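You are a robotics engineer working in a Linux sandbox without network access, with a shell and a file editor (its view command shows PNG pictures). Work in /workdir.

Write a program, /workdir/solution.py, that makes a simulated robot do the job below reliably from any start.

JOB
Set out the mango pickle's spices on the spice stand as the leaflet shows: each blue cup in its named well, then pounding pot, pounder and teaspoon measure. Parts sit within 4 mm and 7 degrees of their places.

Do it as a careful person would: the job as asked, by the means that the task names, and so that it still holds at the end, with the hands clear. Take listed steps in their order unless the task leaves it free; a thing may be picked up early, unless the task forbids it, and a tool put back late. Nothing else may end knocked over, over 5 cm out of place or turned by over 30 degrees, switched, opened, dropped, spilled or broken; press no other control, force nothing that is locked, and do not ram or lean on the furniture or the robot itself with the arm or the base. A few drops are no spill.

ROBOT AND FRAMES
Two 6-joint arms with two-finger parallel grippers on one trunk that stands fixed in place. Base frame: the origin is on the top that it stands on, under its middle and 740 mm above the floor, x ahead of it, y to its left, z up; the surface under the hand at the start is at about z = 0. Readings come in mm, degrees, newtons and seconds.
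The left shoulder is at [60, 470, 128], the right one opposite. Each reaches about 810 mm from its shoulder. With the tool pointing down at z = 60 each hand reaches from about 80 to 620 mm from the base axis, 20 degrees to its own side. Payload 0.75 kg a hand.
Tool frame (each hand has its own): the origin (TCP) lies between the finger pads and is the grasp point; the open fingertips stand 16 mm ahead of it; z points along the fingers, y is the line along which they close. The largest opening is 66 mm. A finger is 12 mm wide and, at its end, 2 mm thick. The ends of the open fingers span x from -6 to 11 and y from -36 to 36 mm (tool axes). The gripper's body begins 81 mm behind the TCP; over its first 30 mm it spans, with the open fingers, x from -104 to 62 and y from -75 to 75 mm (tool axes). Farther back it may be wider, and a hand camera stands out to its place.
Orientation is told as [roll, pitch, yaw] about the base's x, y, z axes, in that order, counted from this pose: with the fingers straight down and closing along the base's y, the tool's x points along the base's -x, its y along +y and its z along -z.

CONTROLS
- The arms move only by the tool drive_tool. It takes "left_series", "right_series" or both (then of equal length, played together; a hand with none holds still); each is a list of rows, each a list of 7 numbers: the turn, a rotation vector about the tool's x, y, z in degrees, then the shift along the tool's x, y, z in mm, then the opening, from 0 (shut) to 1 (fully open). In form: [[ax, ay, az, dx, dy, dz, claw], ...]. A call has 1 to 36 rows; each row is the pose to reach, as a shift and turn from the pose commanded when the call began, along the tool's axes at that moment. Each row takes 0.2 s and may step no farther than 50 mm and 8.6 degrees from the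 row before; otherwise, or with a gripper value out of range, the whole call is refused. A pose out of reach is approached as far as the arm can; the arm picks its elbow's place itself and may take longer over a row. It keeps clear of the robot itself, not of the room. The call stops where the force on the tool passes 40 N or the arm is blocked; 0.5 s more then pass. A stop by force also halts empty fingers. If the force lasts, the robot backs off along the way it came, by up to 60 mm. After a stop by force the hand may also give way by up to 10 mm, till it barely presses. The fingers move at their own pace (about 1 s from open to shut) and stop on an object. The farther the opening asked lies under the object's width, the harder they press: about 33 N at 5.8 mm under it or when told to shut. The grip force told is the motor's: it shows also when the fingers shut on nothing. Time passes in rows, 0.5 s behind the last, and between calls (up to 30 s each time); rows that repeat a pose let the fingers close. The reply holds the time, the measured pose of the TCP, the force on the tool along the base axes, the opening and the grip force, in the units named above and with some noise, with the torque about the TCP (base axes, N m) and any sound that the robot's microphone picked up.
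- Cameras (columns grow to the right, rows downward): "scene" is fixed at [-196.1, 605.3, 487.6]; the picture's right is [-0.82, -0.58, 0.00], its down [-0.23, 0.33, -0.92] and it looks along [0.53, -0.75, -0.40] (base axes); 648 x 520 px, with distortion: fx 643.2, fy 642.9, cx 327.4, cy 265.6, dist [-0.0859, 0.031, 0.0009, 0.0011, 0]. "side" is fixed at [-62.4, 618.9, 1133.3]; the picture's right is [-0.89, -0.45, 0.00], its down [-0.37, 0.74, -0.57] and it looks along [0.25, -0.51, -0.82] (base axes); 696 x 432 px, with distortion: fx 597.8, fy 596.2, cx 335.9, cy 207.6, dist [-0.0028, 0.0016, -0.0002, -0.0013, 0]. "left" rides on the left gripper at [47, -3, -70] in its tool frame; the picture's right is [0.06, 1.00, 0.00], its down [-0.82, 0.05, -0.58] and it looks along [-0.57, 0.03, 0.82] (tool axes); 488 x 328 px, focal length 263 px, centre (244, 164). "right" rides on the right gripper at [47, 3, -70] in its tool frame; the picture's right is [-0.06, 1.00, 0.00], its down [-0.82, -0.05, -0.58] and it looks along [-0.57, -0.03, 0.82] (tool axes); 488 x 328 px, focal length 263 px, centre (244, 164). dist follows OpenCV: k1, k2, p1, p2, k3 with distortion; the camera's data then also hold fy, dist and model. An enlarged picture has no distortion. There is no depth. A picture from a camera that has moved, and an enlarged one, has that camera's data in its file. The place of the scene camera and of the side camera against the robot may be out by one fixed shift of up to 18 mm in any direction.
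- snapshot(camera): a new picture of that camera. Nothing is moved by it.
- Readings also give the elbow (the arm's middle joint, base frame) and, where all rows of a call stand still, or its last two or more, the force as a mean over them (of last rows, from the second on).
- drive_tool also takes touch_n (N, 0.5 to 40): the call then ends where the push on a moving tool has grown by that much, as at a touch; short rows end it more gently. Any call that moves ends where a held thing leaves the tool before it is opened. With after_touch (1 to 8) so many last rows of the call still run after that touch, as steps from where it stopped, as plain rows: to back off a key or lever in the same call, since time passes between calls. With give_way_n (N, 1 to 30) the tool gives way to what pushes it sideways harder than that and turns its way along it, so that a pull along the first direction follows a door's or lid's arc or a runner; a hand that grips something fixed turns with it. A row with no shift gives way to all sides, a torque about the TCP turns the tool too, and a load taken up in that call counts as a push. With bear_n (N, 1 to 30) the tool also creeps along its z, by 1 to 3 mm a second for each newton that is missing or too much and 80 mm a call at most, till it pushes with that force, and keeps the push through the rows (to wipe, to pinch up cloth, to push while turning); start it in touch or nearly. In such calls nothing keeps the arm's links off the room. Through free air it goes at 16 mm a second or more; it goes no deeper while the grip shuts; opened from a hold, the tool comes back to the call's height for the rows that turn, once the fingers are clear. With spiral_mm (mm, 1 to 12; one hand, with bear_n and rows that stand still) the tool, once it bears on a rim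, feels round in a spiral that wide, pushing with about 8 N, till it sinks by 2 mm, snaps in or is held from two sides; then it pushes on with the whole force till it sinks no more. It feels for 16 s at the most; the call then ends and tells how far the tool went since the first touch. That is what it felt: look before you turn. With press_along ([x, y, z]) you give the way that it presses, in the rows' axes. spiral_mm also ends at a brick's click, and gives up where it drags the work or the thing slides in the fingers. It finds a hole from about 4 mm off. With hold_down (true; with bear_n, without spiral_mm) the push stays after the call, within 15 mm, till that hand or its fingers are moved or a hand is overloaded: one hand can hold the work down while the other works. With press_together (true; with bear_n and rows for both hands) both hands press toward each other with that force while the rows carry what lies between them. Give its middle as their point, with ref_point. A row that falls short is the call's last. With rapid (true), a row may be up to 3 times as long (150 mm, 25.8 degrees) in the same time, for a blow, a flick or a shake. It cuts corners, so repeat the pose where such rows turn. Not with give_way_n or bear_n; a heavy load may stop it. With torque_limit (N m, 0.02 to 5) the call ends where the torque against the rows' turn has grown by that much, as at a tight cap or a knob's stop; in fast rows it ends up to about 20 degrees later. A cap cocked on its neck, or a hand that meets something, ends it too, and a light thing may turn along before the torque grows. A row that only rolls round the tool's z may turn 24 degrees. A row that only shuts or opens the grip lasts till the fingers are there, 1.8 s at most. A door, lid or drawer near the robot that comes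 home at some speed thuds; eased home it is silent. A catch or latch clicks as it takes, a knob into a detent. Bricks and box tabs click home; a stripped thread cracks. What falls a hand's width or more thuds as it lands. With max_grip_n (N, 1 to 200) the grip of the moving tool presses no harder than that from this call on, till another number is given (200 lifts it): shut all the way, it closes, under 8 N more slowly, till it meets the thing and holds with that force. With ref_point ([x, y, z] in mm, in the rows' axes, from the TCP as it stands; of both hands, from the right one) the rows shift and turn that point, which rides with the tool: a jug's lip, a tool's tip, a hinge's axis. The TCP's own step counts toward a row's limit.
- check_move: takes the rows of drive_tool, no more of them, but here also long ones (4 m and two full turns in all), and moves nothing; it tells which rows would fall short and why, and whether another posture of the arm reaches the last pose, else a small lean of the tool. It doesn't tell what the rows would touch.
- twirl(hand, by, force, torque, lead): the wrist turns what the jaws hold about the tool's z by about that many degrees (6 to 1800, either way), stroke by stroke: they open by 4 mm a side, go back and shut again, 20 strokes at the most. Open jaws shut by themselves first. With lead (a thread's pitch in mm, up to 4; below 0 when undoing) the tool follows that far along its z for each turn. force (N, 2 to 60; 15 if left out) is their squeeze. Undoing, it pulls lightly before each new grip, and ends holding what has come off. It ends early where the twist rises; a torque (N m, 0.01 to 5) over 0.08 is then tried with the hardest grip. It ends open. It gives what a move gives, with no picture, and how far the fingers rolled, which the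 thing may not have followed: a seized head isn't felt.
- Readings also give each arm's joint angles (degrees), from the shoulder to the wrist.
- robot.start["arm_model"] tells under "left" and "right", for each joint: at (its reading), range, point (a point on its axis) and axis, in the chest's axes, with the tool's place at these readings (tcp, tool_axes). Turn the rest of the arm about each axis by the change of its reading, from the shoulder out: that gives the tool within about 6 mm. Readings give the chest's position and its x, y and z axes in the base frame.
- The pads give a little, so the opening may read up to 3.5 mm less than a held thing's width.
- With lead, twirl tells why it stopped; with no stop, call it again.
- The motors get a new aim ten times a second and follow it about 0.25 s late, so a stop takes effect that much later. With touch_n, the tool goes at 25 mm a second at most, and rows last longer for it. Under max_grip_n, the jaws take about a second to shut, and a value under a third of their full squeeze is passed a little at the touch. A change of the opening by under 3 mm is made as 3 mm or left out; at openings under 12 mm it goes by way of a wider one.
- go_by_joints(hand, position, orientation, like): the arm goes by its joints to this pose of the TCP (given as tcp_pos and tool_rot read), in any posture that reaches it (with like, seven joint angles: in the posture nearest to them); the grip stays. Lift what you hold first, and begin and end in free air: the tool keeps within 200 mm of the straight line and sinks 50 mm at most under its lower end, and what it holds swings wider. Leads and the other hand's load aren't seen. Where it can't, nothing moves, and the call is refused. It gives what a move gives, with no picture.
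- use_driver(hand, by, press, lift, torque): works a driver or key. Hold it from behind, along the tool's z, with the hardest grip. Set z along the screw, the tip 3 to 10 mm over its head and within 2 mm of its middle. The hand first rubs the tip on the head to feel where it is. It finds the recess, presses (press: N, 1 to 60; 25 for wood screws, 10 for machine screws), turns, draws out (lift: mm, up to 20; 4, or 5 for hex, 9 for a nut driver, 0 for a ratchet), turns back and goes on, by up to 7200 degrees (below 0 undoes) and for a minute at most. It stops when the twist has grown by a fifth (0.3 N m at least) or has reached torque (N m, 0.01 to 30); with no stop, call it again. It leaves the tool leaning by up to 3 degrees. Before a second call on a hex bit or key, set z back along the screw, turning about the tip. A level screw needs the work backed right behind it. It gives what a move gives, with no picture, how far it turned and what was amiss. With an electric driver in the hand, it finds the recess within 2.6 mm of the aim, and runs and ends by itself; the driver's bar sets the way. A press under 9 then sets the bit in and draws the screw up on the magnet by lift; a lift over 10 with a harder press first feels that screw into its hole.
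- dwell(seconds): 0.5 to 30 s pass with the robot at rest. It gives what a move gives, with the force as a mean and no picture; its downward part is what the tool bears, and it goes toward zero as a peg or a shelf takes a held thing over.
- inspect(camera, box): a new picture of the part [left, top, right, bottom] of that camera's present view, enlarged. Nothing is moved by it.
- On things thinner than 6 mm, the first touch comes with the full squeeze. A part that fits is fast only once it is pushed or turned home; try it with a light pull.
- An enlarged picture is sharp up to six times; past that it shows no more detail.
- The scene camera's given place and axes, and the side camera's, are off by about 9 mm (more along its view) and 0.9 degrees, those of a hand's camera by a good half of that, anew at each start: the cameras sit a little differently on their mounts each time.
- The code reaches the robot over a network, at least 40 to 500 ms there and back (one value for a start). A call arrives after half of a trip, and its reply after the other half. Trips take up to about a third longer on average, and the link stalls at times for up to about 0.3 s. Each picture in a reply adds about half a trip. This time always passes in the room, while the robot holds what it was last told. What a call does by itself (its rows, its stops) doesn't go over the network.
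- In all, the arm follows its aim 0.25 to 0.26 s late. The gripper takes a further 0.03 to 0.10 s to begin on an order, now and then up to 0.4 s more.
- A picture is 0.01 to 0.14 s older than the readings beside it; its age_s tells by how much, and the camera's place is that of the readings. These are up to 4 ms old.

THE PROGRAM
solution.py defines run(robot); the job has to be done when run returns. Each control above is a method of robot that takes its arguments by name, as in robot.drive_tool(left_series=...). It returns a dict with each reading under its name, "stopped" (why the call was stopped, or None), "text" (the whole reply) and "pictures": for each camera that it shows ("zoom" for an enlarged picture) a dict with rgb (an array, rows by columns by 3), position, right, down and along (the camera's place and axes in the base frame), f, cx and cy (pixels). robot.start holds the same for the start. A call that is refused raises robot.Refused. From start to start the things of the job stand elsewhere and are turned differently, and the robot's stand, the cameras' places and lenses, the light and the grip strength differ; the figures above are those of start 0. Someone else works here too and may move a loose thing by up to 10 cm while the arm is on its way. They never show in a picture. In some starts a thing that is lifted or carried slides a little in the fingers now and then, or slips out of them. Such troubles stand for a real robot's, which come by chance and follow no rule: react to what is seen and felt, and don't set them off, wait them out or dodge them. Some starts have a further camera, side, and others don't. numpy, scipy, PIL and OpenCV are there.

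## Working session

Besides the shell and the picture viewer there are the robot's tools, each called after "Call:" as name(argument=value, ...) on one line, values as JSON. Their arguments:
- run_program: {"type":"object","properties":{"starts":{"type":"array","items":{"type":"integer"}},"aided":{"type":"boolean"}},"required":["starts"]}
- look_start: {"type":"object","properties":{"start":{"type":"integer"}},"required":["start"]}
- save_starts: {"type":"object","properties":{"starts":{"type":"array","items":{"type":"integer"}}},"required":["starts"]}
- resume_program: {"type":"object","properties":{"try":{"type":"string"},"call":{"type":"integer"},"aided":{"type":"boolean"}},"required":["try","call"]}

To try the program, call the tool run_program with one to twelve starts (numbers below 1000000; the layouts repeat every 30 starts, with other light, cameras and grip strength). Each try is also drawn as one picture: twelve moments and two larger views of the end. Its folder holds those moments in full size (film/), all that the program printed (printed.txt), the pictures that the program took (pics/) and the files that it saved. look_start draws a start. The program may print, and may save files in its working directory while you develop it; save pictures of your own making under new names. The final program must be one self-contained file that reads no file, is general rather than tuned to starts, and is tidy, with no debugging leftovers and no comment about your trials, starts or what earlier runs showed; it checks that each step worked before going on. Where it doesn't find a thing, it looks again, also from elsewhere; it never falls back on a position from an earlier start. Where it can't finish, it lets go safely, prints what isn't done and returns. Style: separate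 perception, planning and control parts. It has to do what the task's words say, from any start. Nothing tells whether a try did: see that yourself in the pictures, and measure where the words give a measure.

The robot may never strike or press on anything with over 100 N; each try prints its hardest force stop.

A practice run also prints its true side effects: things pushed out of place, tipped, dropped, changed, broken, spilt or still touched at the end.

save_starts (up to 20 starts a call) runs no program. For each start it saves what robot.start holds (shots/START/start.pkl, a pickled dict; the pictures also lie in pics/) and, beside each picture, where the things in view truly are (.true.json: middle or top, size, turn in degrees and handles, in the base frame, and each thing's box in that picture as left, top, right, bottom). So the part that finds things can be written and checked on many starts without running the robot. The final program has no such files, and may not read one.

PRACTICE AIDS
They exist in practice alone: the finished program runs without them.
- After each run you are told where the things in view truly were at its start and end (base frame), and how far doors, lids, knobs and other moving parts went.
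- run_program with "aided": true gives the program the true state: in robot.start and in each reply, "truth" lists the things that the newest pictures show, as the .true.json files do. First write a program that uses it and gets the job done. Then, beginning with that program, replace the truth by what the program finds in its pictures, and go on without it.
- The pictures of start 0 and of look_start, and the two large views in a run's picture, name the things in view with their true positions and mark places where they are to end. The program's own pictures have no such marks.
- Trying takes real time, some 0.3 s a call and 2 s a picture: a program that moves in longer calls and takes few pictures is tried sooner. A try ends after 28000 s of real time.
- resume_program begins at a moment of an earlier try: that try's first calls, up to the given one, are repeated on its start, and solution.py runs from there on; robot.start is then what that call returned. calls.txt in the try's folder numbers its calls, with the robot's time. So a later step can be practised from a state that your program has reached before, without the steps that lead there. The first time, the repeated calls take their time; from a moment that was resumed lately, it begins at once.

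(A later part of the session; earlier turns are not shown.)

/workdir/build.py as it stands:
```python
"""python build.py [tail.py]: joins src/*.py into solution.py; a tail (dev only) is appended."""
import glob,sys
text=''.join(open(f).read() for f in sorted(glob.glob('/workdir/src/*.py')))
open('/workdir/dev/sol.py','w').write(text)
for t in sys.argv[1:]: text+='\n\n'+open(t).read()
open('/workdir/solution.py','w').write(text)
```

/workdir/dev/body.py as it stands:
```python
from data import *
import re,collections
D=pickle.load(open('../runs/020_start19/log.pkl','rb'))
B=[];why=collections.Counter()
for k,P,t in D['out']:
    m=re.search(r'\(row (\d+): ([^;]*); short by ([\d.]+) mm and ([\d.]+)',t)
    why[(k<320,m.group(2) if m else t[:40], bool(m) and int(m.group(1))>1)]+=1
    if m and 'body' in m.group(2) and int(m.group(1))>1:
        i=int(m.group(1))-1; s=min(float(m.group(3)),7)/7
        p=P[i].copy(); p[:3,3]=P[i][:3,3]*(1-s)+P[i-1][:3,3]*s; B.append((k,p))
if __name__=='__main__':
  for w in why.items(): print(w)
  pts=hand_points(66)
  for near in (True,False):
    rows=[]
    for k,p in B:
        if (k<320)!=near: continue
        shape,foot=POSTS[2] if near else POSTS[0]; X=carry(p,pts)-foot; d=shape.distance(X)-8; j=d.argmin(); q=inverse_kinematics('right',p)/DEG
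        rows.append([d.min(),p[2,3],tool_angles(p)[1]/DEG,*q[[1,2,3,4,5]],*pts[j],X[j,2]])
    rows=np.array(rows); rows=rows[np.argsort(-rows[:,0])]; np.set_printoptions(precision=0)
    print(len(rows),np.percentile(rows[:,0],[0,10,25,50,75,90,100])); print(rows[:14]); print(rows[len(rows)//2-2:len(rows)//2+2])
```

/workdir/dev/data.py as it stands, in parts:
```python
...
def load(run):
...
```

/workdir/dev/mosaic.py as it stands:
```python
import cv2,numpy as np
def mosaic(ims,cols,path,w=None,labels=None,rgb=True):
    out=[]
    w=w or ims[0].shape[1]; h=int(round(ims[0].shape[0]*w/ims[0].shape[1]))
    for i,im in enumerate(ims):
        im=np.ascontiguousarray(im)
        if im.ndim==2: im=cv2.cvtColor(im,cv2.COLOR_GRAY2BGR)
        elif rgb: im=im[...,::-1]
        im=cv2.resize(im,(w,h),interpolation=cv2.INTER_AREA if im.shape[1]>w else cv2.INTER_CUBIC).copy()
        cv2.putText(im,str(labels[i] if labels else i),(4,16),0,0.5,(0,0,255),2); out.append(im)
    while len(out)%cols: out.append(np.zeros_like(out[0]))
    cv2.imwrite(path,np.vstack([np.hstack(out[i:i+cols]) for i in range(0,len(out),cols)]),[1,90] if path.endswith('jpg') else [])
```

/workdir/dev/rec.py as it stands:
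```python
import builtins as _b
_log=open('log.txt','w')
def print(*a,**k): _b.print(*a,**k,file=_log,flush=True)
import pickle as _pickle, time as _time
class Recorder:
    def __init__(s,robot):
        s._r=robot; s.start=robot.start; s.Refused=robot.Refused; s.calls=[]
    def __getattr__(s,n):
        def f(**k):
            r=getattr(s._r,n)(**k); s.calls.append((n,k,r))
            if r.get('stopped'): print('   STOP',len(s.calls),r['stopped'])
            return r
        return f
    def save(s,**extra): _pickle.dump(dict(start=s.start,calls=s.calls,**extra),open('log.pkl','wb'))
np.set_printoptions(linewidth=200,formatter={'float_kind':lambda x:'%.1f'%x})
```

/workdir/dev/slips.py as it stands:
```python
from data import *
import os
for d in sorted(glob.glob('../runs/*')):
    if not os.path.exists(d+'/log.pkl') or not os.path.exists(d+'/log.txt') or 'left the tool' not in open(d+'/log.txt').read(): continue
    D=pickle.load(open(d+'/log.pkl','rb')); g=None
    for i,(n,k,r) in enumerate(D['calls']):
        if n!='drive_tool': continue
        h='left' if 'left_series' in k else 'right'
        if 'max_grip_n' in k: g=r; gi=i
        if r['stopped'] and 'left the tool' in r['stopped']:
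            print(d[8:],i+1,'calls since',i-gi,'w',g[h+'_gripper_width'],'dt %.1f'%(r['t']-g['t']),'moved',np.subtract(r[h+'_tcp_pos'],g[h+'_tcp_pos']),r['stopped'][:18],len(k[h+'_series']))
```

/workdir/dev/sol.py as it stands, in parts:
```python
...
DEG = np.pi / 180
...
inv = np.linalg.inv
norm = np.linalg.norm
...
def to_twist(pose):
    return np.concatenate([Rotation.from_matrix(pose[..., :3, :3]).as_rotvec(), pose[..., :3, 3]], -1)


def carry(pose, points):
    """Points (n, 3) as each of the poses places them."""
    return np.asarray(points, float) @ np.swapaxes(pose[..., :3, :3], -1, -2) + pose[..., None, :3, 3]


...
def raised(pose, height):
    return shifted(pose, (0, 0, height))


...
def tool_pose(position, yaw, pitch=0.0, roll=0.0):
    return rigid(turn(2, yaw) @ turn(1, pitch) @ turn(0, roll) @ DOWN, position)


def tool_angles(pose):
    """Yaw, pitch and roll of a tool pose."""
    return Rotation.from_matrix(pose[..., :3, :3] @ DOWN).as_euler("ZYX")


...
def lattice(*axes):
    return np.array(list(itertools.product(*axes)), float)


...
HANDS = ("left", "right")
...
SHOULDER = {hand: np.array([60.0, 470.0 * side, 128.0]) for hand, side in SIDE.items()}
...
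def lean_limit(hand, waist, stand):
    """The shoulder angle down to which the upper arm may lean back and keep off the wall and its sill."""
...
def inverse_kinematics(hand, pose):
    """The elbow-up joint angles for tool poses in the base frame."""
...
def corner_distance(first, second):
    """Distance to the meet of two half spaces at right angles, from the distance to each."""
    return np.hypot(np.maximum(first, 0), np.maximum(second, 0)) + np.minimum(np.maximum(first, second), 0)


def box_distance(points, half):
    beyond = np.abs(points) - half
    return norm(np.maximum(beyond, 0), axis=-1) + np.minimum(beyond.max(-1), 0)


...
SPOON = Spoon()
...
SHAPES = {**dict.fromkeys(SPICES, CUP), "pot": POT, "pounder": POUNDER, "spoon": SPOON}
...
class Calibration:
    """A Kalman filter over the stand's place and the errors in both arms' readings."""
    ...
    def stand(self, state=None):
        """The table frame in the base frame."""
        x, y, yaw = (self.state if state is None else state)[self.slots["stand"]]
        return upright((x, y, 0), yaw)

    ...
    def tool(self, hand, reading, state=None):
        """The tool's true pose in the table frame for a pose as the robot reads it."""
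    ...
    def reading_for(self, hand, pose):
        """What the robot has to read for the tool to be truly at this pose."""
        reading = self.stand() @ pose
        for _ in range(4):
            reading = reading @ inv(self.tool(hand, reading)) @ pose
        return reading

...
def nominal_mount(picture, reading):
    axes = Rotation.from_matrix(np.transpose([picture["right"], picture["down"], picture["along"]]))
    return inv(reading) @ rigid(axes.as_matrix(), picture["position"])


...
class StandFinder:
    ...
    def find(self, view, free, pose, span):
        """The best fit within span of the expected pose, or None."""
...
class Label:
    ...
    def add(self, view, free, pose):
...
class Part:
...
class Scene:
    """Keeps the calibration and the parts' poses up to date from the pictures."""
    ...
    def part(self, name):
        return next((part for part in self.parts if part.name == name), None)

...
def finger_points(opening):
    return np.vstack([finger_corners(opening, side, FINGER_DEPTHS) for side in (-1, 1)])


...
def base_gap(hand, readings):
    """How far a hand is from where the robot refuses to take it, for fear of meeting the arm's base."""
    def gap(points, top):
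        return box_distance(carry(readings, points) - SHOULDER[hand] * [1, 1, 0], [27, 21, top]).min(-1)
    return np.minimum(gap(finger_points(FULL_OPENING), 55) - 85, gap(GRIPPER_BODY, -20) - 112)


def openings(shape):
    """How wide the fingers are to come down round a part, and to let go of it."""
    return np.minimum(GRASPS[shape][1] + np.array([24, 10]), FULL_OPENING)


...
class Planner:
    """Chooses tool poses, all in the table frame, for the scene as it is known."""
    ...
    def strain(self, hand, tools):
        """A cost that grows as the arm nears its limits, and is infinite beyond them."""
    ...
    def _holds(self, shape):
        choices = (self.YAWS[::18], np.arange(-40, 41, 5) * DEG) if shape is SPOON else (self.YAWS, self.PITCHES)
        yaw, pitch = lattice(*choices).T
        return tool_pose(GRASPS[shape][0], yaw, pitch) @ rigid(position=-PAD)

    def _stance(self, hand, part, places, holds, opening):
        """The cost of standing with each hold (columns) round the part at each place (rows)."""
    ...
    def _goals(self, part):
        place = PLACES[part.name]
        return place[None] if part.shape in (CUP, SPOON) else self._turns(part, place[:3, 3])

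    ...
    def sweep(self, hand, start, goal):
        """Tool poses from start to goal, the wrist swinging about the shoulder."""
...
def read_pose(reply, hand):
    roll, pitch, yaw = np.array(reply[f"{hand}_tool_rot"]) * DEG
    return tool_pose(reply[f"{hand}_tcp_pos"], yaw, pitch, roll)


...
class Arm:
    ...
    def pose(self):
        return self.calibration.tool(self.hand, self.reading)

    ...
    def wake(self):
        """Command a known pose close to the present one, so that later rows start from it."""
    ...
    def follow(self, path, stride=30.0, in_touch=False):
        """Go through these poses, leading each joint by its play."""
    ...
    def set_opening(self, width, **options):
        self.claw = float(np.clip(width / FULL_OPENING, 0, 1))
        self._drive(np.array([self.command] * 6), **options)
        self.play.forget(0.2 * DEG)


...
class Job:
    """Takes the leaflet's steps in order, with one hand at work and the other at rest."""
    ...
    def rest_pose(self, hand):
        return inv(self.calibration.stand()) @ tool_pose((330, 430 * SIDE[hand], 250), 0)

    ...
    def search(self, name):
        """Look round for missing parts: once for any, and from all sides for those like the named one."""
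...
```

View /workdir/view/a.jpg

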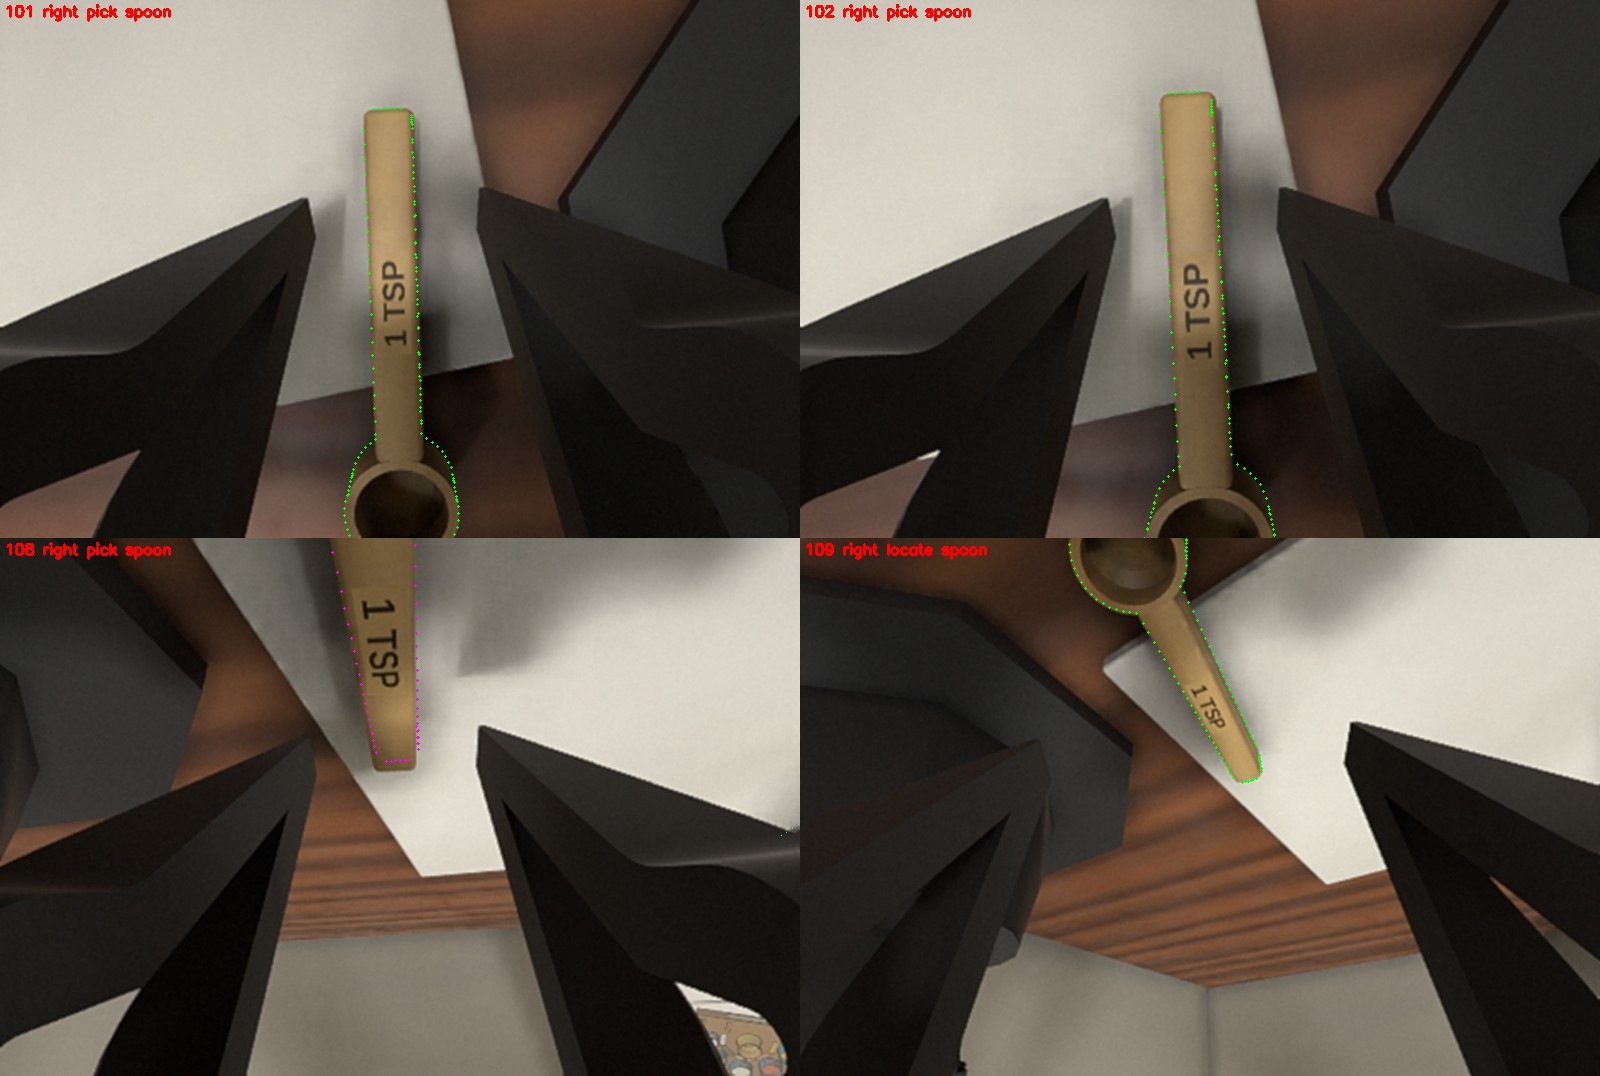

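```bash
cd /workdir/dev && ls -d ../runs/*start25 ../runs/*start355; for d in ../runs/*_start25; do grep -A25 '== spoon' $d/log.txt | cut -c1-220| head -40; done; cat body4.py; cat probe.py | head -50
```

```text
../runs/015_start25
../runs/021_start355
== spoon
 pick right spoon tool [169.9 -30.0 0.0]
 93 c338 r pick       reg 0/0.00 n8 w35.7 S [-109.2 -297.2 8.8] yaw 169.4 lean 0.0 | err [-3.2 -0.2 0.8] z 8.0 yaw 169 tilt 0
 94 c345 r pick       reg 0/0.00 n8 w35.7 S [-106.1 -297.9 9.1] yaw 169.4 lean 0.0 | err [-0.1 -0.9 1.1] z 8.0 yaw 169 tilt 0
 held 11.6 19.8
 put [-78.0 -66.5 40.0] tool [90.0 -30.0 0.0]
 95 c354 r align      reg 48/0.43 n8 w11.6 S [-81.5 -64.3 60.2] yaw 91.5 lean 1.0 pad [0.7 0.1 0.6] | err [0.4 -1.2 2.2] z 58.0 yaw 92 tilt 0
 96 c360 r align      reg 41/0.27 n8 w11.6 S [-77.5 -66.3 55.0] yaw 90.0 lean 0.2 pad [0.6 0.1 0.8] | err [0.4 -0.3 3.0] z 52.0 yaw 90 tilt 0
 97 c362 r put        reg 42/0.33 n8 w11.6 S [-76.5 -61.4 51.8] yaw 89.7 lean 1.1 pad [0.3 0.5 -1.1] | err [-0.6 -1.3 1.8] z 49.0 yaw 89 tilt 1
 98 c364 r align      reg 46/0.33 n8 w11.6 S [-78.0 -67.1 58.2] yaw 89.4 lean 0.9 pad [0.4 0.2 -1.2] | err [-0.2 -1.0 2.2] z 55.0 yaw 89 tilt 1
 99 c366 r align      reg 41/0.27 n8 w11.6 S [-77.7 -66.3 55.1] yaw 89.8 lean 0.2 pad [0.3 0.2 -1.0] | err [0.3 -1.3 2.1] z 53.0 yaw 90 tilt 0
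100 c368 r put        reg 32/0.38 n8 w11.6 S [-76.9 -63.2 51.3] yaw 89.7 lean 9.3 pad [0.4 0.2 -1.7] | err [0.1 -0.5 1.2] z 40.0 yaw 90 tilt 10
101 c370 r align      reg 34/0.38 n8 w11.6 S [-78.6 -68.0 57.8] yaw 90.4 lean 0.1 pad [0.6 0.2 -2.5] | err [0.4 -1.0 1.8] z 55.0 yaw 90 tilt 1
102 c376 r align      reg 32/0.40 n8 w11.6 S [-77.4 -66.9 54.6] yaw 90.1 lean 0.1 pad [0.6 0.2 -2.5] | err [-0.4 -0.9 1.6] z 52.0 yaw 90 tilt 0
103 c382 r align      reg 31/0.45 n8 w11.6 S [-78.1 -67.3 54.3] yaw 90.0 lean 0.2 pad [0.6 0.1 -2.5] | err [-0.1 -0.2 2.3] z 52.0 yaw 90 tilt 0
104 c387 r align      reg 32/0.42 n8 w11.6 S [-78.1 -66.7 54.8] yaw 90.0 lean 0.1 pad [0.6 0.1 -2.4] | err [-0.1 -0.7 1.8] z 52.0 yaw 90 tilt 1
105 c389 r put        reg 28/0.50 n8 w11.6 S [-78.1 -65.2 41.8] yaw 90.2 lean 0.6 pad [0.5 0.1 -2.5] | err [-0.1 -0.2 1.8] z 40.0 yaw 90 tilt 0
106 c392 r let_go     reg 39/0.80 n8 w22.4 S [-78.6 -57.8 41.3] yaw 90.0 lean 0.0 | err [-0.6 7.2 1.3] z 40.0 yaw 90 tilt 0
 pick right spoon tool [90.0 0.0 0.0]
107 c397 r pick       reg 63/0.62 n8 w36.4 S [-78.2 -61.7 40.9] yaw 90.1 lean 0.0 | err [-0.2 3.3 0.9] z 40.0 yaw 90 tilt 0
108 c403 r pick       reg 55/0.72 n8 w36.4 S [-78.1 -64.6 41.2] yaw 90.3 lean 0.0 | err [-0.1 0.4 1.2] z 40.0 yaw 90 tilt 0
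 held 11.6 21.1
 put [-78.0 -66.5 40.0] tool [90.0 0.0 0.0]
109 c408 r align      reg 25/0.88 n8 w11.6 S [-78.0 -68.6 60.4] yaw 89.6 lean 0.6 pad [0.0 0.0 0.2] | err [0.0 -1.6 0.4] z 59.0 yaw 90 tilt 0
110 c410 r align      reg 30/0.57 n8 w11.6 S [-77.8 -66.9 54.9] yaw 89.9 lean 0.3 pad [-0.0 0.0 0.2] | err [0.2 -1.8 0.9] z 53.0 yaw 90 tilt 0
111 c412 r put        reg 34/0.64 n8 w11.6 S [-78.3 -67.1 41.2] yaw 90.0 lean 0.5 pad [-0.0 0.1 0.4] | err [-0.3 -2.0 1.2] z 40.0 yaw 90 tilt 0
--
== spoon
116 c424 r locate     reg 92/0.67 n8 w66.0 S [-78.3 -66.3 38.7] yaw 90.2 lean 0.0 | err [-0.3 -1.3 -1.3] z 40.0 yaw 90 tilt 0
All parts are in place.
from body import *
from scipy.optimize import least_squares
S=SHOULDER['right']*[1,1,0]
P=np.array([p for k,p in B if k<320 and p[2,3]<120]); np.set_printoptions(precision=1)
def show(name,res,p0s):
    best=min((least_squares(res,p0,loss='soft_l1',f_scale=2) for p0 in p0s),key=lambda r:r.cost)
    print(name,best.x,'%.0f'%best.cost,np.percentile(res(best.x),[0,2,10,50,90,98,100])); return best.x
rng=np.random.default_rng(0)
F=carry(P,finger_points(66))-S; H=carry(P,GRIPPER_BODY)-S
def C(p): return box_distance(F-[p[0],0,0],np.array([p[1],p[2],p[3]])).min(-1)-p[4]
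def C2(p): return np.minimum(C(p),box_distance(H-[p[0],0,0],np.array([p[1],p[2],p[5]])).min(-1)-p[6])
show('2',C2,[rng.uniform([-9,20,20,20,0,30,0],[9,90,90,120,60,120,50]) for _ in range(25)])
def G(p):
    X=carry(P,lattice((-p[5],p[5]),(-p[6],p[6]),np.linspace(p[7],p[8],5)))-S
    return box_distance(X-[p[0],0,0],np.array([p[1],p[2],p[3]])).min(-1)-p[4]
p=show('boxbox',G,[rng.uniform([-9,20,20,20,0,0,20,-10,-90],[9,90,90,120,60,30,60,20,-40]) for _ in range(25)])
for j in np.argsort(-abs(G(p)))[:6]: print(G(p)[j].round(),P[j][:3,3]-S,tool_angles(P[j])/DEG,inverse_kinematics('right',P[j])/DEG)
for z in (25,35):
  for j in sorted(range(len(P)),key=lambda j:np.arctan2(*(P[j][:3,3]-S)[1::-1])):
    t=P[j][:3,3]-S
    if round(t[2])==z and abs(tool_angles(P[j])[1])<10*DEG: print(z,'b %.0f r %.0f'%(np.arctan2(t[1],t[0])/DEG,norm(t[:2])),'roll %.0f'%(inverse_kinematics('right',P[j])[5]/DEG),end=' | ')
import re
def run(robot):
    robot=Recorder(robot); job=Job(robot); out=[]
    for hand,arm in job.arms.items():
        arm.wake(); arm.follow(job.planner.sweep(hand,arm.pose,job.rest_pose(hand)))
    arm=job.arms['right']; cal=job.calibration
    def pose(w,s): return forward_kinematics('right',np.array([w,s,80-s,0,100,0])*DEG)
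    def goto(a,b):
        n=int(max(abs(a[0]-b[0]),abs(a[1]-b[1]))/3)+2
        arm._drive(np.array([pose(*q) for q in np.linspace(a,b,n)[1:]]+[pose(*b)]))
    arm.follow(job.planner.sweep('right',arm.pose,cal.tool('right',pose(10,-10))))
    at=(10,-10)
    for w in (8,12,16,20,30,45,55,65,90,120):
        goto(at,(w,-10)); s=-18 if w>40 else -30; goto((w,-10),(w,s)); hit=False
        while s>-56 and not hit:
            s-=0.7
            try: arm._drive(np.array([pose(w,s)]*2))
            except Setback as e: hit=True
            hit=hit or 'leant' in arm.reply['text'] or 'out of reach' in arm.reply['text']
        q=arm.reply['right_joint angles']; r=300*np.sin(q[1]*DEG)
        print('waist',w,q[:2],'top',round(60+r*np.cos(q[0]*DEG)),round(-470+r*np.sin(q[0]*DEG)),[l[:90] for l in arm.reply['text'].splitlines() if 'leant' in l or 'out of reach' in l])
        goto((w,s),(w,-10)); at=(w,-10)
    goto(at,(45,0))
    rng=np.random.default_rng(0)
    for k in range(420):
        centre=SHOULDER['right']*[1,1,0] if k<320 else np.zeros(3)
        b=rng.uniform(0,100)*DEG if k<320 else rng.uniform(-100,-0)*DEG
        z=rng.choice([25,35,50,70,100,140,200]); pitch=rng.uniform(-30,30)*DEG
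        yaw=(b if k<320 else 80*DEG)+rng.uniform(-150,150)*DEG
        P=np.array([tool_pose(centre+[r*np.cos(b),r*np.sin(b),z],yaw,pitch) for r in np.arange(290,60,-7)])
        rows=np.c_[to_twist(inv(arm.command)@P)/np.repeat([DEG,1],3),np.ones(len(P))]
        try: r=robot.check_move(right_series=rows.tolist()); t=r['text']
        except robot.Refused as e: t='refused '+str(e)
        out.append((k,P,t))
    robot.calls=[]; robot.save(out=out)
```

```bash
cd /workdir/dev && cat p2.py; cat body.py | head -40; python - <<'E'
from data import *
import glob,re
# any check_move replies on record?
for f in sorted(glob.glob('../runs/*/log.pkl')):
    try: D=pickle.load(open(f,'rb'))
    except Exception as e: continue
    if not isinstance(D,dict) or 'calls' not in D: continue
    c=[(k,r) for n,k,r in D['calls'] if n=='check_move']
    if c: print(f,len(c),c[0][1]['text'][:600]); break
E
grep -l check_move *.py ../runs/*/calls.txt | head
```

```text
from data import *
import json
def layout(s):
    T={}
    for f in glob.glob(f'../shots/{s}/pics/*.true.json')+glob.glob(f'../shots/{s}/*.true.json'):
        d=json.load(open(f)); d=d if isinstance(d,list) else d.get('things',d)
        for t in d: T[t['name']]=t
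    c=np.array(T['brass pounder']['centre'][:2])-[40,285]
    return c,{short(n):true_pose(t,c) for n,t in T.items() if short(n)}
if __name__=='__main__':
  st=pickle.load(open('../shots/0/start.pkl','rb')); rng=np.random.default_rng(int(sys.argv[1]) if sys.argv[1:] else 0)
  for s in range(30):
    c,P=layout(s)
    cal=Calibration({h:nominal_mount(st['pictures'][h],read_pose(st,h)) for h in HANDS}); cal.state=rng.normal(size=len(cal.state))*cal.spread; cal.seed_stand(upright((*c,0)))
    sc=Scene(cal); pl=Planner(cal,sc); sc.parts=[Part(SHAPES[n],p,n) for n,p in P.items()]; sc.fixtures=[Part(HOLDER,P['pounder'])]
    out=[]; t=time.time()
    for n in ORDER:
        p=sc.part(n)
        if p is None: out.append(n+' ??'); continue
        for k in range(4):
            h=pl.hop(p); a=tool_angles(p.pose@h.hold)/DEG
            fin=norm(h.place[:3,3]-PLACES[n][:3,3])<1 and (n in('pot','pounder') or abs(wrap(yaw_of(h.place)-yaw_of(PLACES[n])))<.01)
            out.append(f'{n[:4] if k==0 else ">"}:{h.hand[0]}{h.cost:.0f}/{a[1]:.0f}'+('' if fin else f'@{h.place[0,3]:.0f},{h.place[1,3]:.0f}'))
            p.pose=h.place
            if fin: break
    print(s,c,'%.0fs'%(time.time()-t),' '.join(out))
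from data import *
import re,collections
D=pickle.load(open('../runs/020_start19/log.pkl','rb'))
B=[];why=collections.Counter()
for k,P,t in D['out']:
    m=re.search(r'\(row (\d+): ([^;]*); short by ([\d.]+) mm and ([\d.]+)',t)
    why[(k<320,m.group(2) if m else t[:40], bool(m) and int(m.group(1))>1)]+=1
    if m and 'body' in m.group(2) and int(m.group(1))>1:
        i=int(m.group(1))-1; s=min(float(m.group(3)),7)/7
        p=P[i].copy(); p[:3,3]=P[i][:3,3]*(1-s)+P[i-1][:3,3]*s; B.append((k,p))
if __name__=='__main__':
  for w in why.items(): print(w)
  pts=hand_points(66)
  for near in (True,False):
    rows=[]
    for k,p in B:
        if (k<320)!=near: continue
        shape,foot=POSTS[2] if near else POSTS[0]; X=carry(p,pts)-foot; d=shape.distance(X)-8; j=d.argmin(); q=inverse_kinematics('right',p)/DEG
        rows.append([d.min(),p[2,3],tool_angles(p)[1]/DEG,*q[[1,2,3,4,5]],*pts[j],X[j,2]])
    rows=np.array(rows); rows=rows[np.argsort(-rows[:,0])]; np.set_printoptions(precision=0)
    print(len(rows),np.percentile(rows[:,0],[0,10,25,50,75,90,100])); print(rows[:14]); print(rows[len(rows)//2-2:len(rows)//2+2])
probe.py
../runs/003_start3/calls.txt
../runs/020_start19/calls.txt
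```

```bash
cd /workdir/dev && python - <<'E'
from data import *
D=pickle.load(open('../runs/020_start19/log.pkl','rb'))
seen=set()
for k,P,t in D['out']:
    key=(t[:25],len(t)//60)
    if key not in seen and len(seen)<7: seen.add(key); print(k,repr(t[:700]))
D=pickle.load(open('../runs/021_start355/log.pkl','rb'))
st=D['start']; d=D['views'][100]
cal=Calibration({h:nominal_mount(st['pictures'][h],read_pose(st,h)) for h in HANDS}); cal.state,cal.covariance=d['cal']
sc=Scene(cal); pl=Planner(cal,sc); sc.parts=[Part(SHAPES[n],p,n) for n,p,g,s in d['after']]
p=sc.part('spoon'); holds=pl._holds(SPOON); w,nr=openings(SPOON)
pick=pl._stance('right',p,p.pose[None],holds,w)[0]; fin=pl._stance('right',p,pl._goals(p),holds,nr)[0]
T=p.pose@holds; R=cal.reading_for('right',T); q=inverse_kinematics('right',R)/DEG
for i,h in enumerate(holds):
    print(tool_angles(T[i])/DEG,'pick %.1f fin %.1f strain %.1f %.1f'%(pick[i],fin[i],pl.strain('right',T[i]),pl.strain('right',raised(T[i],40))),'gap %.0f'%base_gap('right',R[i]),q[i].round(), 'lean lim %.0f'%(lean_limit('right',q[i,0]*DEG,cal.stand())/DEG))
for i in (351,369,378,389,402): 
    r=D['calls'][i][2]; print(base_gap('right',read_pose(r,'right')))
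E
```

```text
0 "right hand would fall short: row 25, 26, 27, 28, 29, 30, 31, 32, 33 (row 25: the arm would meet the robot's body; short by 9.0 mm and 0.0 degrees; no clear posture reaches the last pose from here)"
3 'right hand would fall short: row 1, 2, 3, 4, 5, 6, 7, 8, 9, 10, 11, 12, 13, 14, 15, 16, 17, 18, 19, 20, 21, 22, 23, 24, 25, 26, 27, 28, 29, 30, 31, 32, 33 (row 1: joint 6 at its end (1 is at the shoulder); short by 73.0 mm and 38.0 degrees; no clear posture reaches the last pose from here)'
4 'every row is in reach'
44 "right hand would fall short: row 33 (row 33: the arm would meet the robot's body; short by 4.0 mm and 0.0 degrees; another posture of the arm reaches the last pose)"
117 'right hand would fall short: row 1, 2, 3, 4, 5, 6, 7, 8, 9, 10, 11, 12, 13, 14, 15, 16, 17, 18, 19, 20, 21, 22, 23, 24, 25, 26, 27, 28, 29, 30, 31, 32, 33 (row 1: joint 6 at its end (1 is at the shoulder); short by 61.0 mm and 32.0 degrees; no clear posture reaches the last pose from here; it does with the tool turned by [14.0, 4.0, 2.0] degrees about the base axes)'
[170.56 -40.     0.  ] pick inf fin inf strain inf 4.5 gap -14 [  39.   -2.  149.   28.   66. -153.] lean lim -28
[170.56 -35.     0.  ] pick inf fin inf strain inf 3.8 gap -13 [  42.   -6.  150.   27.   63. -149.] lean lim -28
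[170.56 -30.     0.  ] pick inf fin 16.6 strain inf 3.3 gap -13 [  45.  -10.  151.   25.   60. -144.] lean lim -28
[170.56 -25.     0.  ] pick inf fin 12.6 strain inf 2.9 gap -12 [  49.  -13.  152.   22.   57. -138.] lean lim -27
[170.56 -20.     0.  ] pick inf fin 10.3 strain inf 4.6 gap -12 [  54.  -16.  153.   19.   54. -132.] lean lim -27
[170.56 -15.     0.  ] pick inf fin 8.7 strain inf inf gap -11 [  59.  -19.  154.   15.   52. -124.] lean lim -27
[170.56 -10.     0.  ] pick inf fin 7.2 strain inf inf gap -10 [  65.  -21.  155.   10.   50. -114.] lean lim -25
[170.56  -5.     0.  ] pick inf fin 5.9 strain inf inf gap -9 [  71.  -23.  155.    4.   48. -104.] lean lim -24
[170.56   0.     0.  ] pick inf fin 5.0 strain inf inf gap -7 [ 78. -23. 155.  -3.  48. -94.] lean lim -23
[170.56   5.     0.  ] pick inf fin 5.6 strain inf inf gap -6 [ 84. -23. 155.  -9.  48. -82.] lean lim -23
[170.56  10.     0.  ] pick inf fin 6.3 strain inf inf gap -4 [ 91. -22. 155. -16.  49. -72.] lean lim -23
[170.56  15.     0.  ] pick inf fin 7.6 strain 6.3 inf gap -3 [ 97. -21. 155. -21.  50. -62.] lean lim -23
[170.56  20.     0.  ] pick inf fin 9.1 strain 3.7 inf gap -2 [103. -18. 155. -26.  53. -53.] lean lim -23
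[170.56  25.     0.  ] pick inf fin 11.4 strain 3.0 inf gap -1 [108. -15. 154. -30.  55. -45.] lean lim -24
[170.56  30.     0.  ] pick 15.2 fin 26.6 strain 2.7 1.2 gap -1 [112. -11. 153. -33.  58. -38.] lean lim -25
[170.56  35.     0.  ] pick 15.5 fin inf strain 2.5 0.6 gap 0 [116.  -8. 153. -35.  60. -32.] lean lim -26
[170.56  40.     0.  ] pick 17.7 fin inf strain 2.6 0.7 gap -0 [120.  -3. 151. -37.  63. -27.] lean lim -26
[ -9.44 -40.     0.  ] pick 23.2 fin inf strain 3.4 1.1 gap 1 [119.  -4. 152. -37.  64. 152.] lean lim -26
[ -9.44 -35.     0.  ] pick 21.8 fin inf strain 3.0 0.7 gap 0 [115.  -8. 153. -36.  61. 147.] lean lim -25
[ -9.44 -30.    -0.  ] pick 19.8 fin inf strain 2.8 1.8 gap -0 [111. -12. 154. -33.  58. 141.] lean lim -25
[ -9.44 -25.     0.  ] pick inf fin inf strain 2.9 inf gap -1 [107. -16. 154. -30.  55. 134.] lean lim -24
[ -9.44 -20.    -0.  ] pick inf fin inf strain 4.1 inf gap -2 [101. -19. 155. -26.  53. 126.] lean lim -23
[ -9.44 -15.     0.  ] pick inf fin inf strain 7.1 inf gap -3 [ 96. -21. 155. -22.  50. 117.] lean lim -23
[ -9.44 -10.    -0.  ] pick inf fin inf strain inf inf gap -5 [ 89. -23. 155. -16.  49. 107.] lean lim -23
[-9.44 -5.    0.  ] pick inf fin inf strain inf inf gap -6 [ 83. -23. 155.  -9.  48.  96.] lean lim -23
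[-9.44  0.    0.  ] pick inf fin inf strain inf inf gap -8 [ 76. -23. 155.  -3.  48.  85.] lean lim -23
[-9.44  5.   -0.  ] pick inf fin inf strain inf inf gap -9 [ 70. -23. 155.   4.  48.  74.] lean lim -24
[-9.44 10.    0.  ] pick inf fin inf strain inf inf gap -10 [ 64. -21. 154.  10.  50.  64.] lean lim -26
[-9.44 15.    0.  ] pick inf fin inf strain inf inf gap -11 [ 58. -19. 154.  15.  52.  55.] lean lim -27
[-9.44 20.    0.  ] pick inf fin inf strain inf 4.0 gap -11 [ 53. -16. 153.  19.  54.  47.] lean lim -27
[-9.44 25.    0.  ] pick inf fin inf strain inf 2.9 gap -13 [ 48. -12. 152.  22.  57.  41.] lean lim -27
[-9.44 30.    0.  ] pick inf fin 16.8 strain inf 3.3 gap -13 [ 45.  -9. 151.  25.  60.  35.] lean lim -28
[-9.44 35.    0.  ] pick inf fin inf strain inf 3.6 gap -14 [ 41.  -5. 150.  26.  62.  30.] lean lim -28
[-9.44 40.    0.  ] pick inf fin inf strain inf 3.9 gap -14 [ 38.  -1. 148.  28.  65.  26.] lean lim -28
3.9628236557070124
3.783254017095004
5.448219563871945
2.4000509001643167
6.547647778445139
```

```bash
cd /workdir
cat > dev/probe2.py <<'E'
import re
def run(robot):
    robot=Recorder(robot); job=Job(robot); out=[]
    for hand,arm in job.arms.items():
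        arm.wake(); arm.follow(job.planner.sweep(hand,arm.pose,job.rest_pose(hand)))
    arm=job.arms['right']; cal=job.calibration
    arm.follow(job.planner.sweep('right',arm.pose,cal.tool('right',tool_pose((200,-230,200),120*DEG))))
    rng=np.random.default_rng(1); centre=SHOULDER['right']*[1,1,0]
    for present in (66,36):
        arm.set_opening(present)
        for k in range(260):
            b=rng.uniform(20,125)*DEG; z=rng.choice([22,28,36,50,70]); pitch=rng.uniform(-35,35)*DEG
            yaw=b+rng.uniform(-110,110)*DEG
            if k<6: b,z,pitch,yaw=79*DEG,25,(-30,0,30)[k//2]*DEG,170*DEG
            claw=(1.0,0.55)[k%2]
            P=np.array([tool_pose(centre+[r*np.cos(b),r*np.sin(b),z],yaw,pitch) for r in np.arange(250,75,-5)])
            rows=np.c_[to_twist(inv(arm.command)@P)/np.repeat([DEG,1],3),np.full(len(P),claw)]
            try: t=robot.check_move(right_series=rows.tolist())['text']
            except robot.Refused as e: t='refused '+str(e)
            out.append((k,present,claw,P,t))
            if k<6: print(present,claw,pitch/DEG,t[t.find('(row'):][:90])
    robot.calls=[]; robot.save(out=out)
def print(*a,**k): __import__('builtins').print(*a,**k)
E
python build.py dev/rec.py dev/probe2.py
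```

```text
(no output)
```

Call:
run_program(starts=[25], aided=true)

```text
start 25: the program ran to its end; ended at 80 s after 527 calls; force stops 0; side effects: none; picture: runs/022_start25/film.png
truly, at the start (base frame, mm): turmeric cup middle [91.0, -230.0, 26.0], turned -45.0 degrees; chilli cup middle [234.0, -300.0, 26.0], turned 27.0 degrees; hing cup middle [108.0, 268.0, 26.0], turned -92.0 degrees; mustard cup middle [291.0, 239.0, 26.0], turned 92.0 degrees; salt cup middle [77.0, 159.0, 26.0], turned -169.0 degrees; brass pounding pot middle [258.0, -217.0, 33.0], turned -21.0 degrees; brass pounder middle [220.0, 268.0, 61.0], turned -90.0 degrees; teaspoon measure middle [74.0, -314.0, 16.0], turned -11.0 degrees
truly, at the end (base frame, mm): turmeric cup middle [91.0, -230.0, 26.0], turned -45.0 degrees; chilli cup middle [234.0, -300.0, 26.0], turned 27.0 degrees; hing cup middle [108.0, 268.0, 26.0], turned -92.0 degrees; mustard cup middle [291.0, 239.0, 26.0], turned 92.0 degrees; salt cup middle [77.0, 159.0, 26.0], turned -169.0 degrees; brass pounding pot middle [258.0, -217.0, 33.0], turned -21.0 degrees; brass pounder middle [220.0, 268.0, 61.0], turned -90.0 degrees; teaspoon measure middle [74.0, -314.0, 16.0], turned -11.0 degrees; spice stand middle [180.0, -17.0, 29.0], turned -90.0 degrees; spice work board middle [180.0, -17.0, 14.0], turned -90.0 degrees; spice stand leaflet middle [448.0, 13.0, 133.0], turned -87.0 degrees
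66 1.0 -29.999999999999996 (row 17: the arm would meet the robot's body; short by 5.0 mm and 0.0 degrees; no clear po
66 0.55 -29.999999999999996 (row 17: the arm would meet the robot's body; short by 5.0 mm and 0.0 degrees; no clear po
66 1.0 0.0 (row 19: the arm would meet the robot's body; short by 8.0 mm and 0.0 degrees; no clear po
66 0.55 0.0 (row 19: the arm would meet the robot's body; short by 8.0 mm and 0.0 degrees; no clear po
66 1.0 29.999999999999996 (row 16: the arm would meet the robot's body; short by 6.0 mm and 0.0 degrees; no clear po
66 0.55 29.999999999999996 (row 16: the arm would meet the robot's body; short by 6.0 mm and 0.0 degrees; no clear po
36 1.0 -29.999999999999996 (row 17: the arm would meet the robot's body; short by 5.0 mm and 0.0 degrees; no clear po
36 0.55 -29.999999999999996 (row 17: the arm would meet the robot's body; short by 5.0 mm and 0.0 degrees; no clear po
36 1.0 0.0 (row 22: the arm would meet the robot's body; short by 8.0 mm and 0.0 degrees; no clear po
36 0.55 0.0 (row 22: the arm would meet the robot's body; short by 8.0 mm and 0.0 degrees; no clear po
36 1.0 29.999999999999996 (row 16: the arm would meet the robot's body; short by 6.0 mm and 0.0 degrees; no clear po
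36 0.55 29.999999999999996 (row 16: the arm would meet the robot's body; short by 6.0 mm and 0.0 degrees; no clear po
```

```bash
cd /workdir/dev && cat > body5.py <<'E'
from data import *
import re
from scipy.optimize import least_squares
S=SHOULDER['right']*[1,1,0]
def limit(P,t,step):
    m=re.search(r'\(row (\d+): ([^;]*); short by ([\d.]+) mm and ([\d.]+)',t)
    if m and 'body' in m.group(2) and int(m.group(1))>1:
        i=int(m.group(1))-1; s=float(m.group(3))/step
        p=P[i].copy(); p[:3,3]=P[i][:3,3]*(1-s)+P[i-1][:3,3]*s; return p,float(m.group(3))
B=[]
for k,w,claw,P,t in pickle.load(open('../runs/022_start25/log.pkl','rb'))['out']:
    r=limit(P,t,5)
    if r and r[1]<10: B.append((w,r[0],r[1]))
for k,P,t in pickle.load(open('../runs/020_start19/log.pkl','rb'))['out']:
    r=limit(P,t,7)
    if r and k<320 and r[1]<12 and P[0][2,3]<120: B.append((66,r[0],r[1]))
W=np.array([b[0] for b in B]); P=np.array([b[1] for b in B]); sh=np.array([b[2] for b in B])
F=np.array([carry(p,finger_points(w)) for w,p in zip(W,P)])-S
if __name__=='__main__':
    print(len(B),np.percentile(sh,[0,10,50,90,100]))
    g=np.array([base_gap('right',p) for p in P]); 
    for w in (66,36): print(w,np.percentile(g[W==w],[0,2,10,50,90,98,100]))
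    rng=np.random.default_rng(0)
    def show(name,res,p0s):
        best=min((least_squares(res,p0,loss='soft_l1',f_scale=2) for p0 in p0s),key=lambda r:r.cost)
        print(name,best.x.round(1),'%.0f'%best.cost,np.percentile(res(best.x),[0,2,10,50,90,98,100]).round(1),flush=True); return best.x
    def rail(p): return carry(P,lattice((p[0],p[1]),np.linspace(-1,1,5)*p[2],(p[3],p[4])))-S
    def cyl(X,cx,r,top): return corner_distance(norm(X[...,:2]-[cx,0],axis=-1)-r,X[...,2]-top).min(-1)
    def box(X,cx,a,b,top): return box_distance(X-[cx,0,0],np.array([a,b,top])).min(-1)
    lo=[-40,0,50,-110,-80]; hi=[0,40,90,-80,-50]
    def A(p): X=np.concatenate([F,rail(p[:5])],1); return cyl(X,*p[5:8])-p[8]
    show('cyl',A,[rng.uniform(lo+[-9,40,40,0],hi+[9,110,120,40]) for _ in range(10)])
    def A2(p): X=np.concatenate([F,rail(p[:5])],1); return box(X,*p[5:9])-p[9]
    p=show('box',A2,[rng.uniform(lo+[-9,20,20,40,0],hi+[9,110,110,120,60]) for _ in range(10)])
    for j in np.argsort(-abs(A2(p)))[:12]: t=P[j][:3,3]-S; print(A2(p)[j].round(),W[j],'b %.0f r %.0f z %.0f'%(np.arctan2(t[1],t[0])/DEG,norm(t[:2]),t[2]),(tool_angles(P[j])/DEG).round(),(inverse_kinematics('right',P[j])/DEG).round())
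E
python body5.py
```

```text
732 [ 3.  4.  6.  8. 10.]
66 [-14.76  -8.99  -4.52   0.57   7.22  12.15  19.64]
36 [-20.34 -17.09 -14.6   -6.4    4.31  11.46  19.14]
cyl [-22.9  53.5  99.2 -84.  -80.9   1.4 119.2  90.   -5.5] 2957 [-21.7 -11.1  -6.9   0.2   3.4   6.4  16.2]
box [ -16.9   57.7   25.4 -111.5 -162.4   -2.5   20.8   15.5   51.2   95.3] 3747 [-16.6 -10.8  -6.7   0.2   4.6  12.8  29.4]
29.0 36 b 99 r 194 z 22 [ 19. -29.   0.] [127.  -9. 150. -35.  53. 133.]
29.0 36 b 103 r 197 z 22 [167. -20.   0.] [  82.  -15.  154.   30.   44. -107.]
26.0 36 b 79 r 181 z 25 [170.  30.   0.] [108.  -8. 149. -31.  58. -40.]
26.0 36 b 79 r 181 z 25 [170.  30.   0.] [108.  -8. 149. -31.  58. -40.]
22.0 36 b 113 r 205 z 28 [ 60. -29.   0.] [141. -16. 156. -43.  44. 114.]
21.0 36 b 88 r 186 z 22 [-19.  19.  -0.] [ 68. -16. 154.  26.  46.  69.]
18.0 36 b 79 r 175 z 25 [170. -30.   0.] [  50.   -8.  150.   30.   59. -141.]
18.0 36 b 79 r 175 z 25 [170. -30.   0.] [  50.   -8.  150.   30.   59. -141.]
18.0 36 b 60 r 179 z 36 [-19. -33.  -0.] [ 94. -11. 152. -36.  60. 137.]
-17.0 66 b 56 r 150 z 70 [ 89. -29.   0.] [ 19. -49. 164.  32.  59. -86.]
-16.0 66 b 59 r 126 z 28 [88. 29. -0.] [ 71.  -7. 147.  -9.  68. -11.]
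-16.0 66 b 49 r 158 z 70 [ 81. -35.  -0.] [  5. -47. 165.  40.  59. -96.]
```

```bash
cd /workdir/dev && cat ed.py; cat ../runs/020_start19/log.txt | cut -c1-160; python slips.py 2>&1 | tail -30 | cut -c1-200; grep -h -A8 'pick .* spoon' ../runs/0{17,18,19,21}_*/log.txt | grep ' put ' | awk '{$1=$1};1' | sed 's/.*tool//' | awk '{print $1}' | sort | uniq -c
```

```text
def sub(f,*pairs):
    f='/workdir/'+f; s=open(f).read()
    for a,b in zip(pairs[::2],pairs[1::2]):
        assert a in s,(f,a)
        s=s.replace(a,b)
    open(f,'w').write(s)
def cut(f,a,b,new):
    f='/workdir/'+f; s=open(f).read(); i=s.index(a); j=s.index(b,i) if b else len(s); open(f,'w').write(s[:i]+new+s[j:])
waist 8 [8.1, -56.5] top -188 -505 []
waist 12 [11.8, -46.8] top -154 -515 ['the right upper arm leant on something, up to 6 N']
waist 16 [15.9, -38.7] top -120 -521 ['the right upper arm leant on something, up to 15 N']
waist 20 [19.9, -37.0] top -110 -531 ['the right upper arm leant on something, up to 9 N']
waist 30 [29.8, -37.4] top -98 -561 ['the right upper arm leant on something, up to 13 N']
waist 45 [44.7, -37.8] top -71 -599 ['the right upper arm leant on something, up to 16 N']
waist 55 [55.2, -34.7] top -37 -610 ['the right upper arm leant on something, up to 22 N']
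waist 65 [64.5, -33.4] top -11 -619 ['the right upper arm leant on something, up to 18 N']
waist 90 [90.0, -34.3] top 60 -639 ['the right upper arm leant on something, up to 27 N']
waist 120 [119.5, -36.7] top 148 -626 ['the right upper arm leant on something, up to 13 N']
013_start26 173 calls since 2 w 49.2 dt 3.5 moved [ 2.1 -3.2 66.3] stopped in row 4 ( 23
013_start3 40 calls since 2 w 49.0 dt 5.0 moved [24.2 71.7 55.9] stopped in row 7 ( 24
015_start8 90 calls since 2 w 49.3 dt 3.6 moved [13.7 46.8 62.9] stopped in row 6 ( 13
015_start8 144 calls since 2 w 49.3 dt 3.9 moved [ 10.9 -61.1  70.9] stopped in row 7 ( 23
018_start10 251 calls since 1 w 18.3 dt 1.6 moved [-0.2  0.6 27.7] stopped in row 6 ( 8
018_start6 135 calls since 2 w 49.1 dt 5.7 moved [ 12.2 -63.7  70.5] stopped in row 8 ( 21
019_start307 103 calls since 2 w 48.9 dt 3.5 moved [ 9.8 16.7 70.7] stopped in row 5 ( 13
019_start312 259 calls since 2 w 52.4 dt 3.5 moved [ 5.8 24.9 69.1] stopped in row 5 ( 22
019_start318 281 calls since 1 w 18.5 dt 1.7 moved [-0.2  0.1 28.4] stopped in row 6 ( 8
019_start321 250 calls since 1 w 18.4 dt 1.6 moved [ 0.1 -0.2 30.7] stopped in row 7 ( 8
019_start329 127 calls since 2 w 49.3 dt 4.9 moved [-18.3  15.6 102.4] stopped in row 8 ( 18
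021_start331 45 calls since 2 w 49.2 dt 4.5 moved [ 43.2 131.2  55.9] stopped in row 11  22
021_start331 197 calls since 2 w 49.0 dt 3.7 moved [ -8.5 -19.5  72.3] stopped in row 5 ( 18
021_start355 158 calls since 2 w 49.1 dt 3.2 moved [ 1.  -6.1 68.9] stopped in row 4 ( 24
     27 [90.0
```

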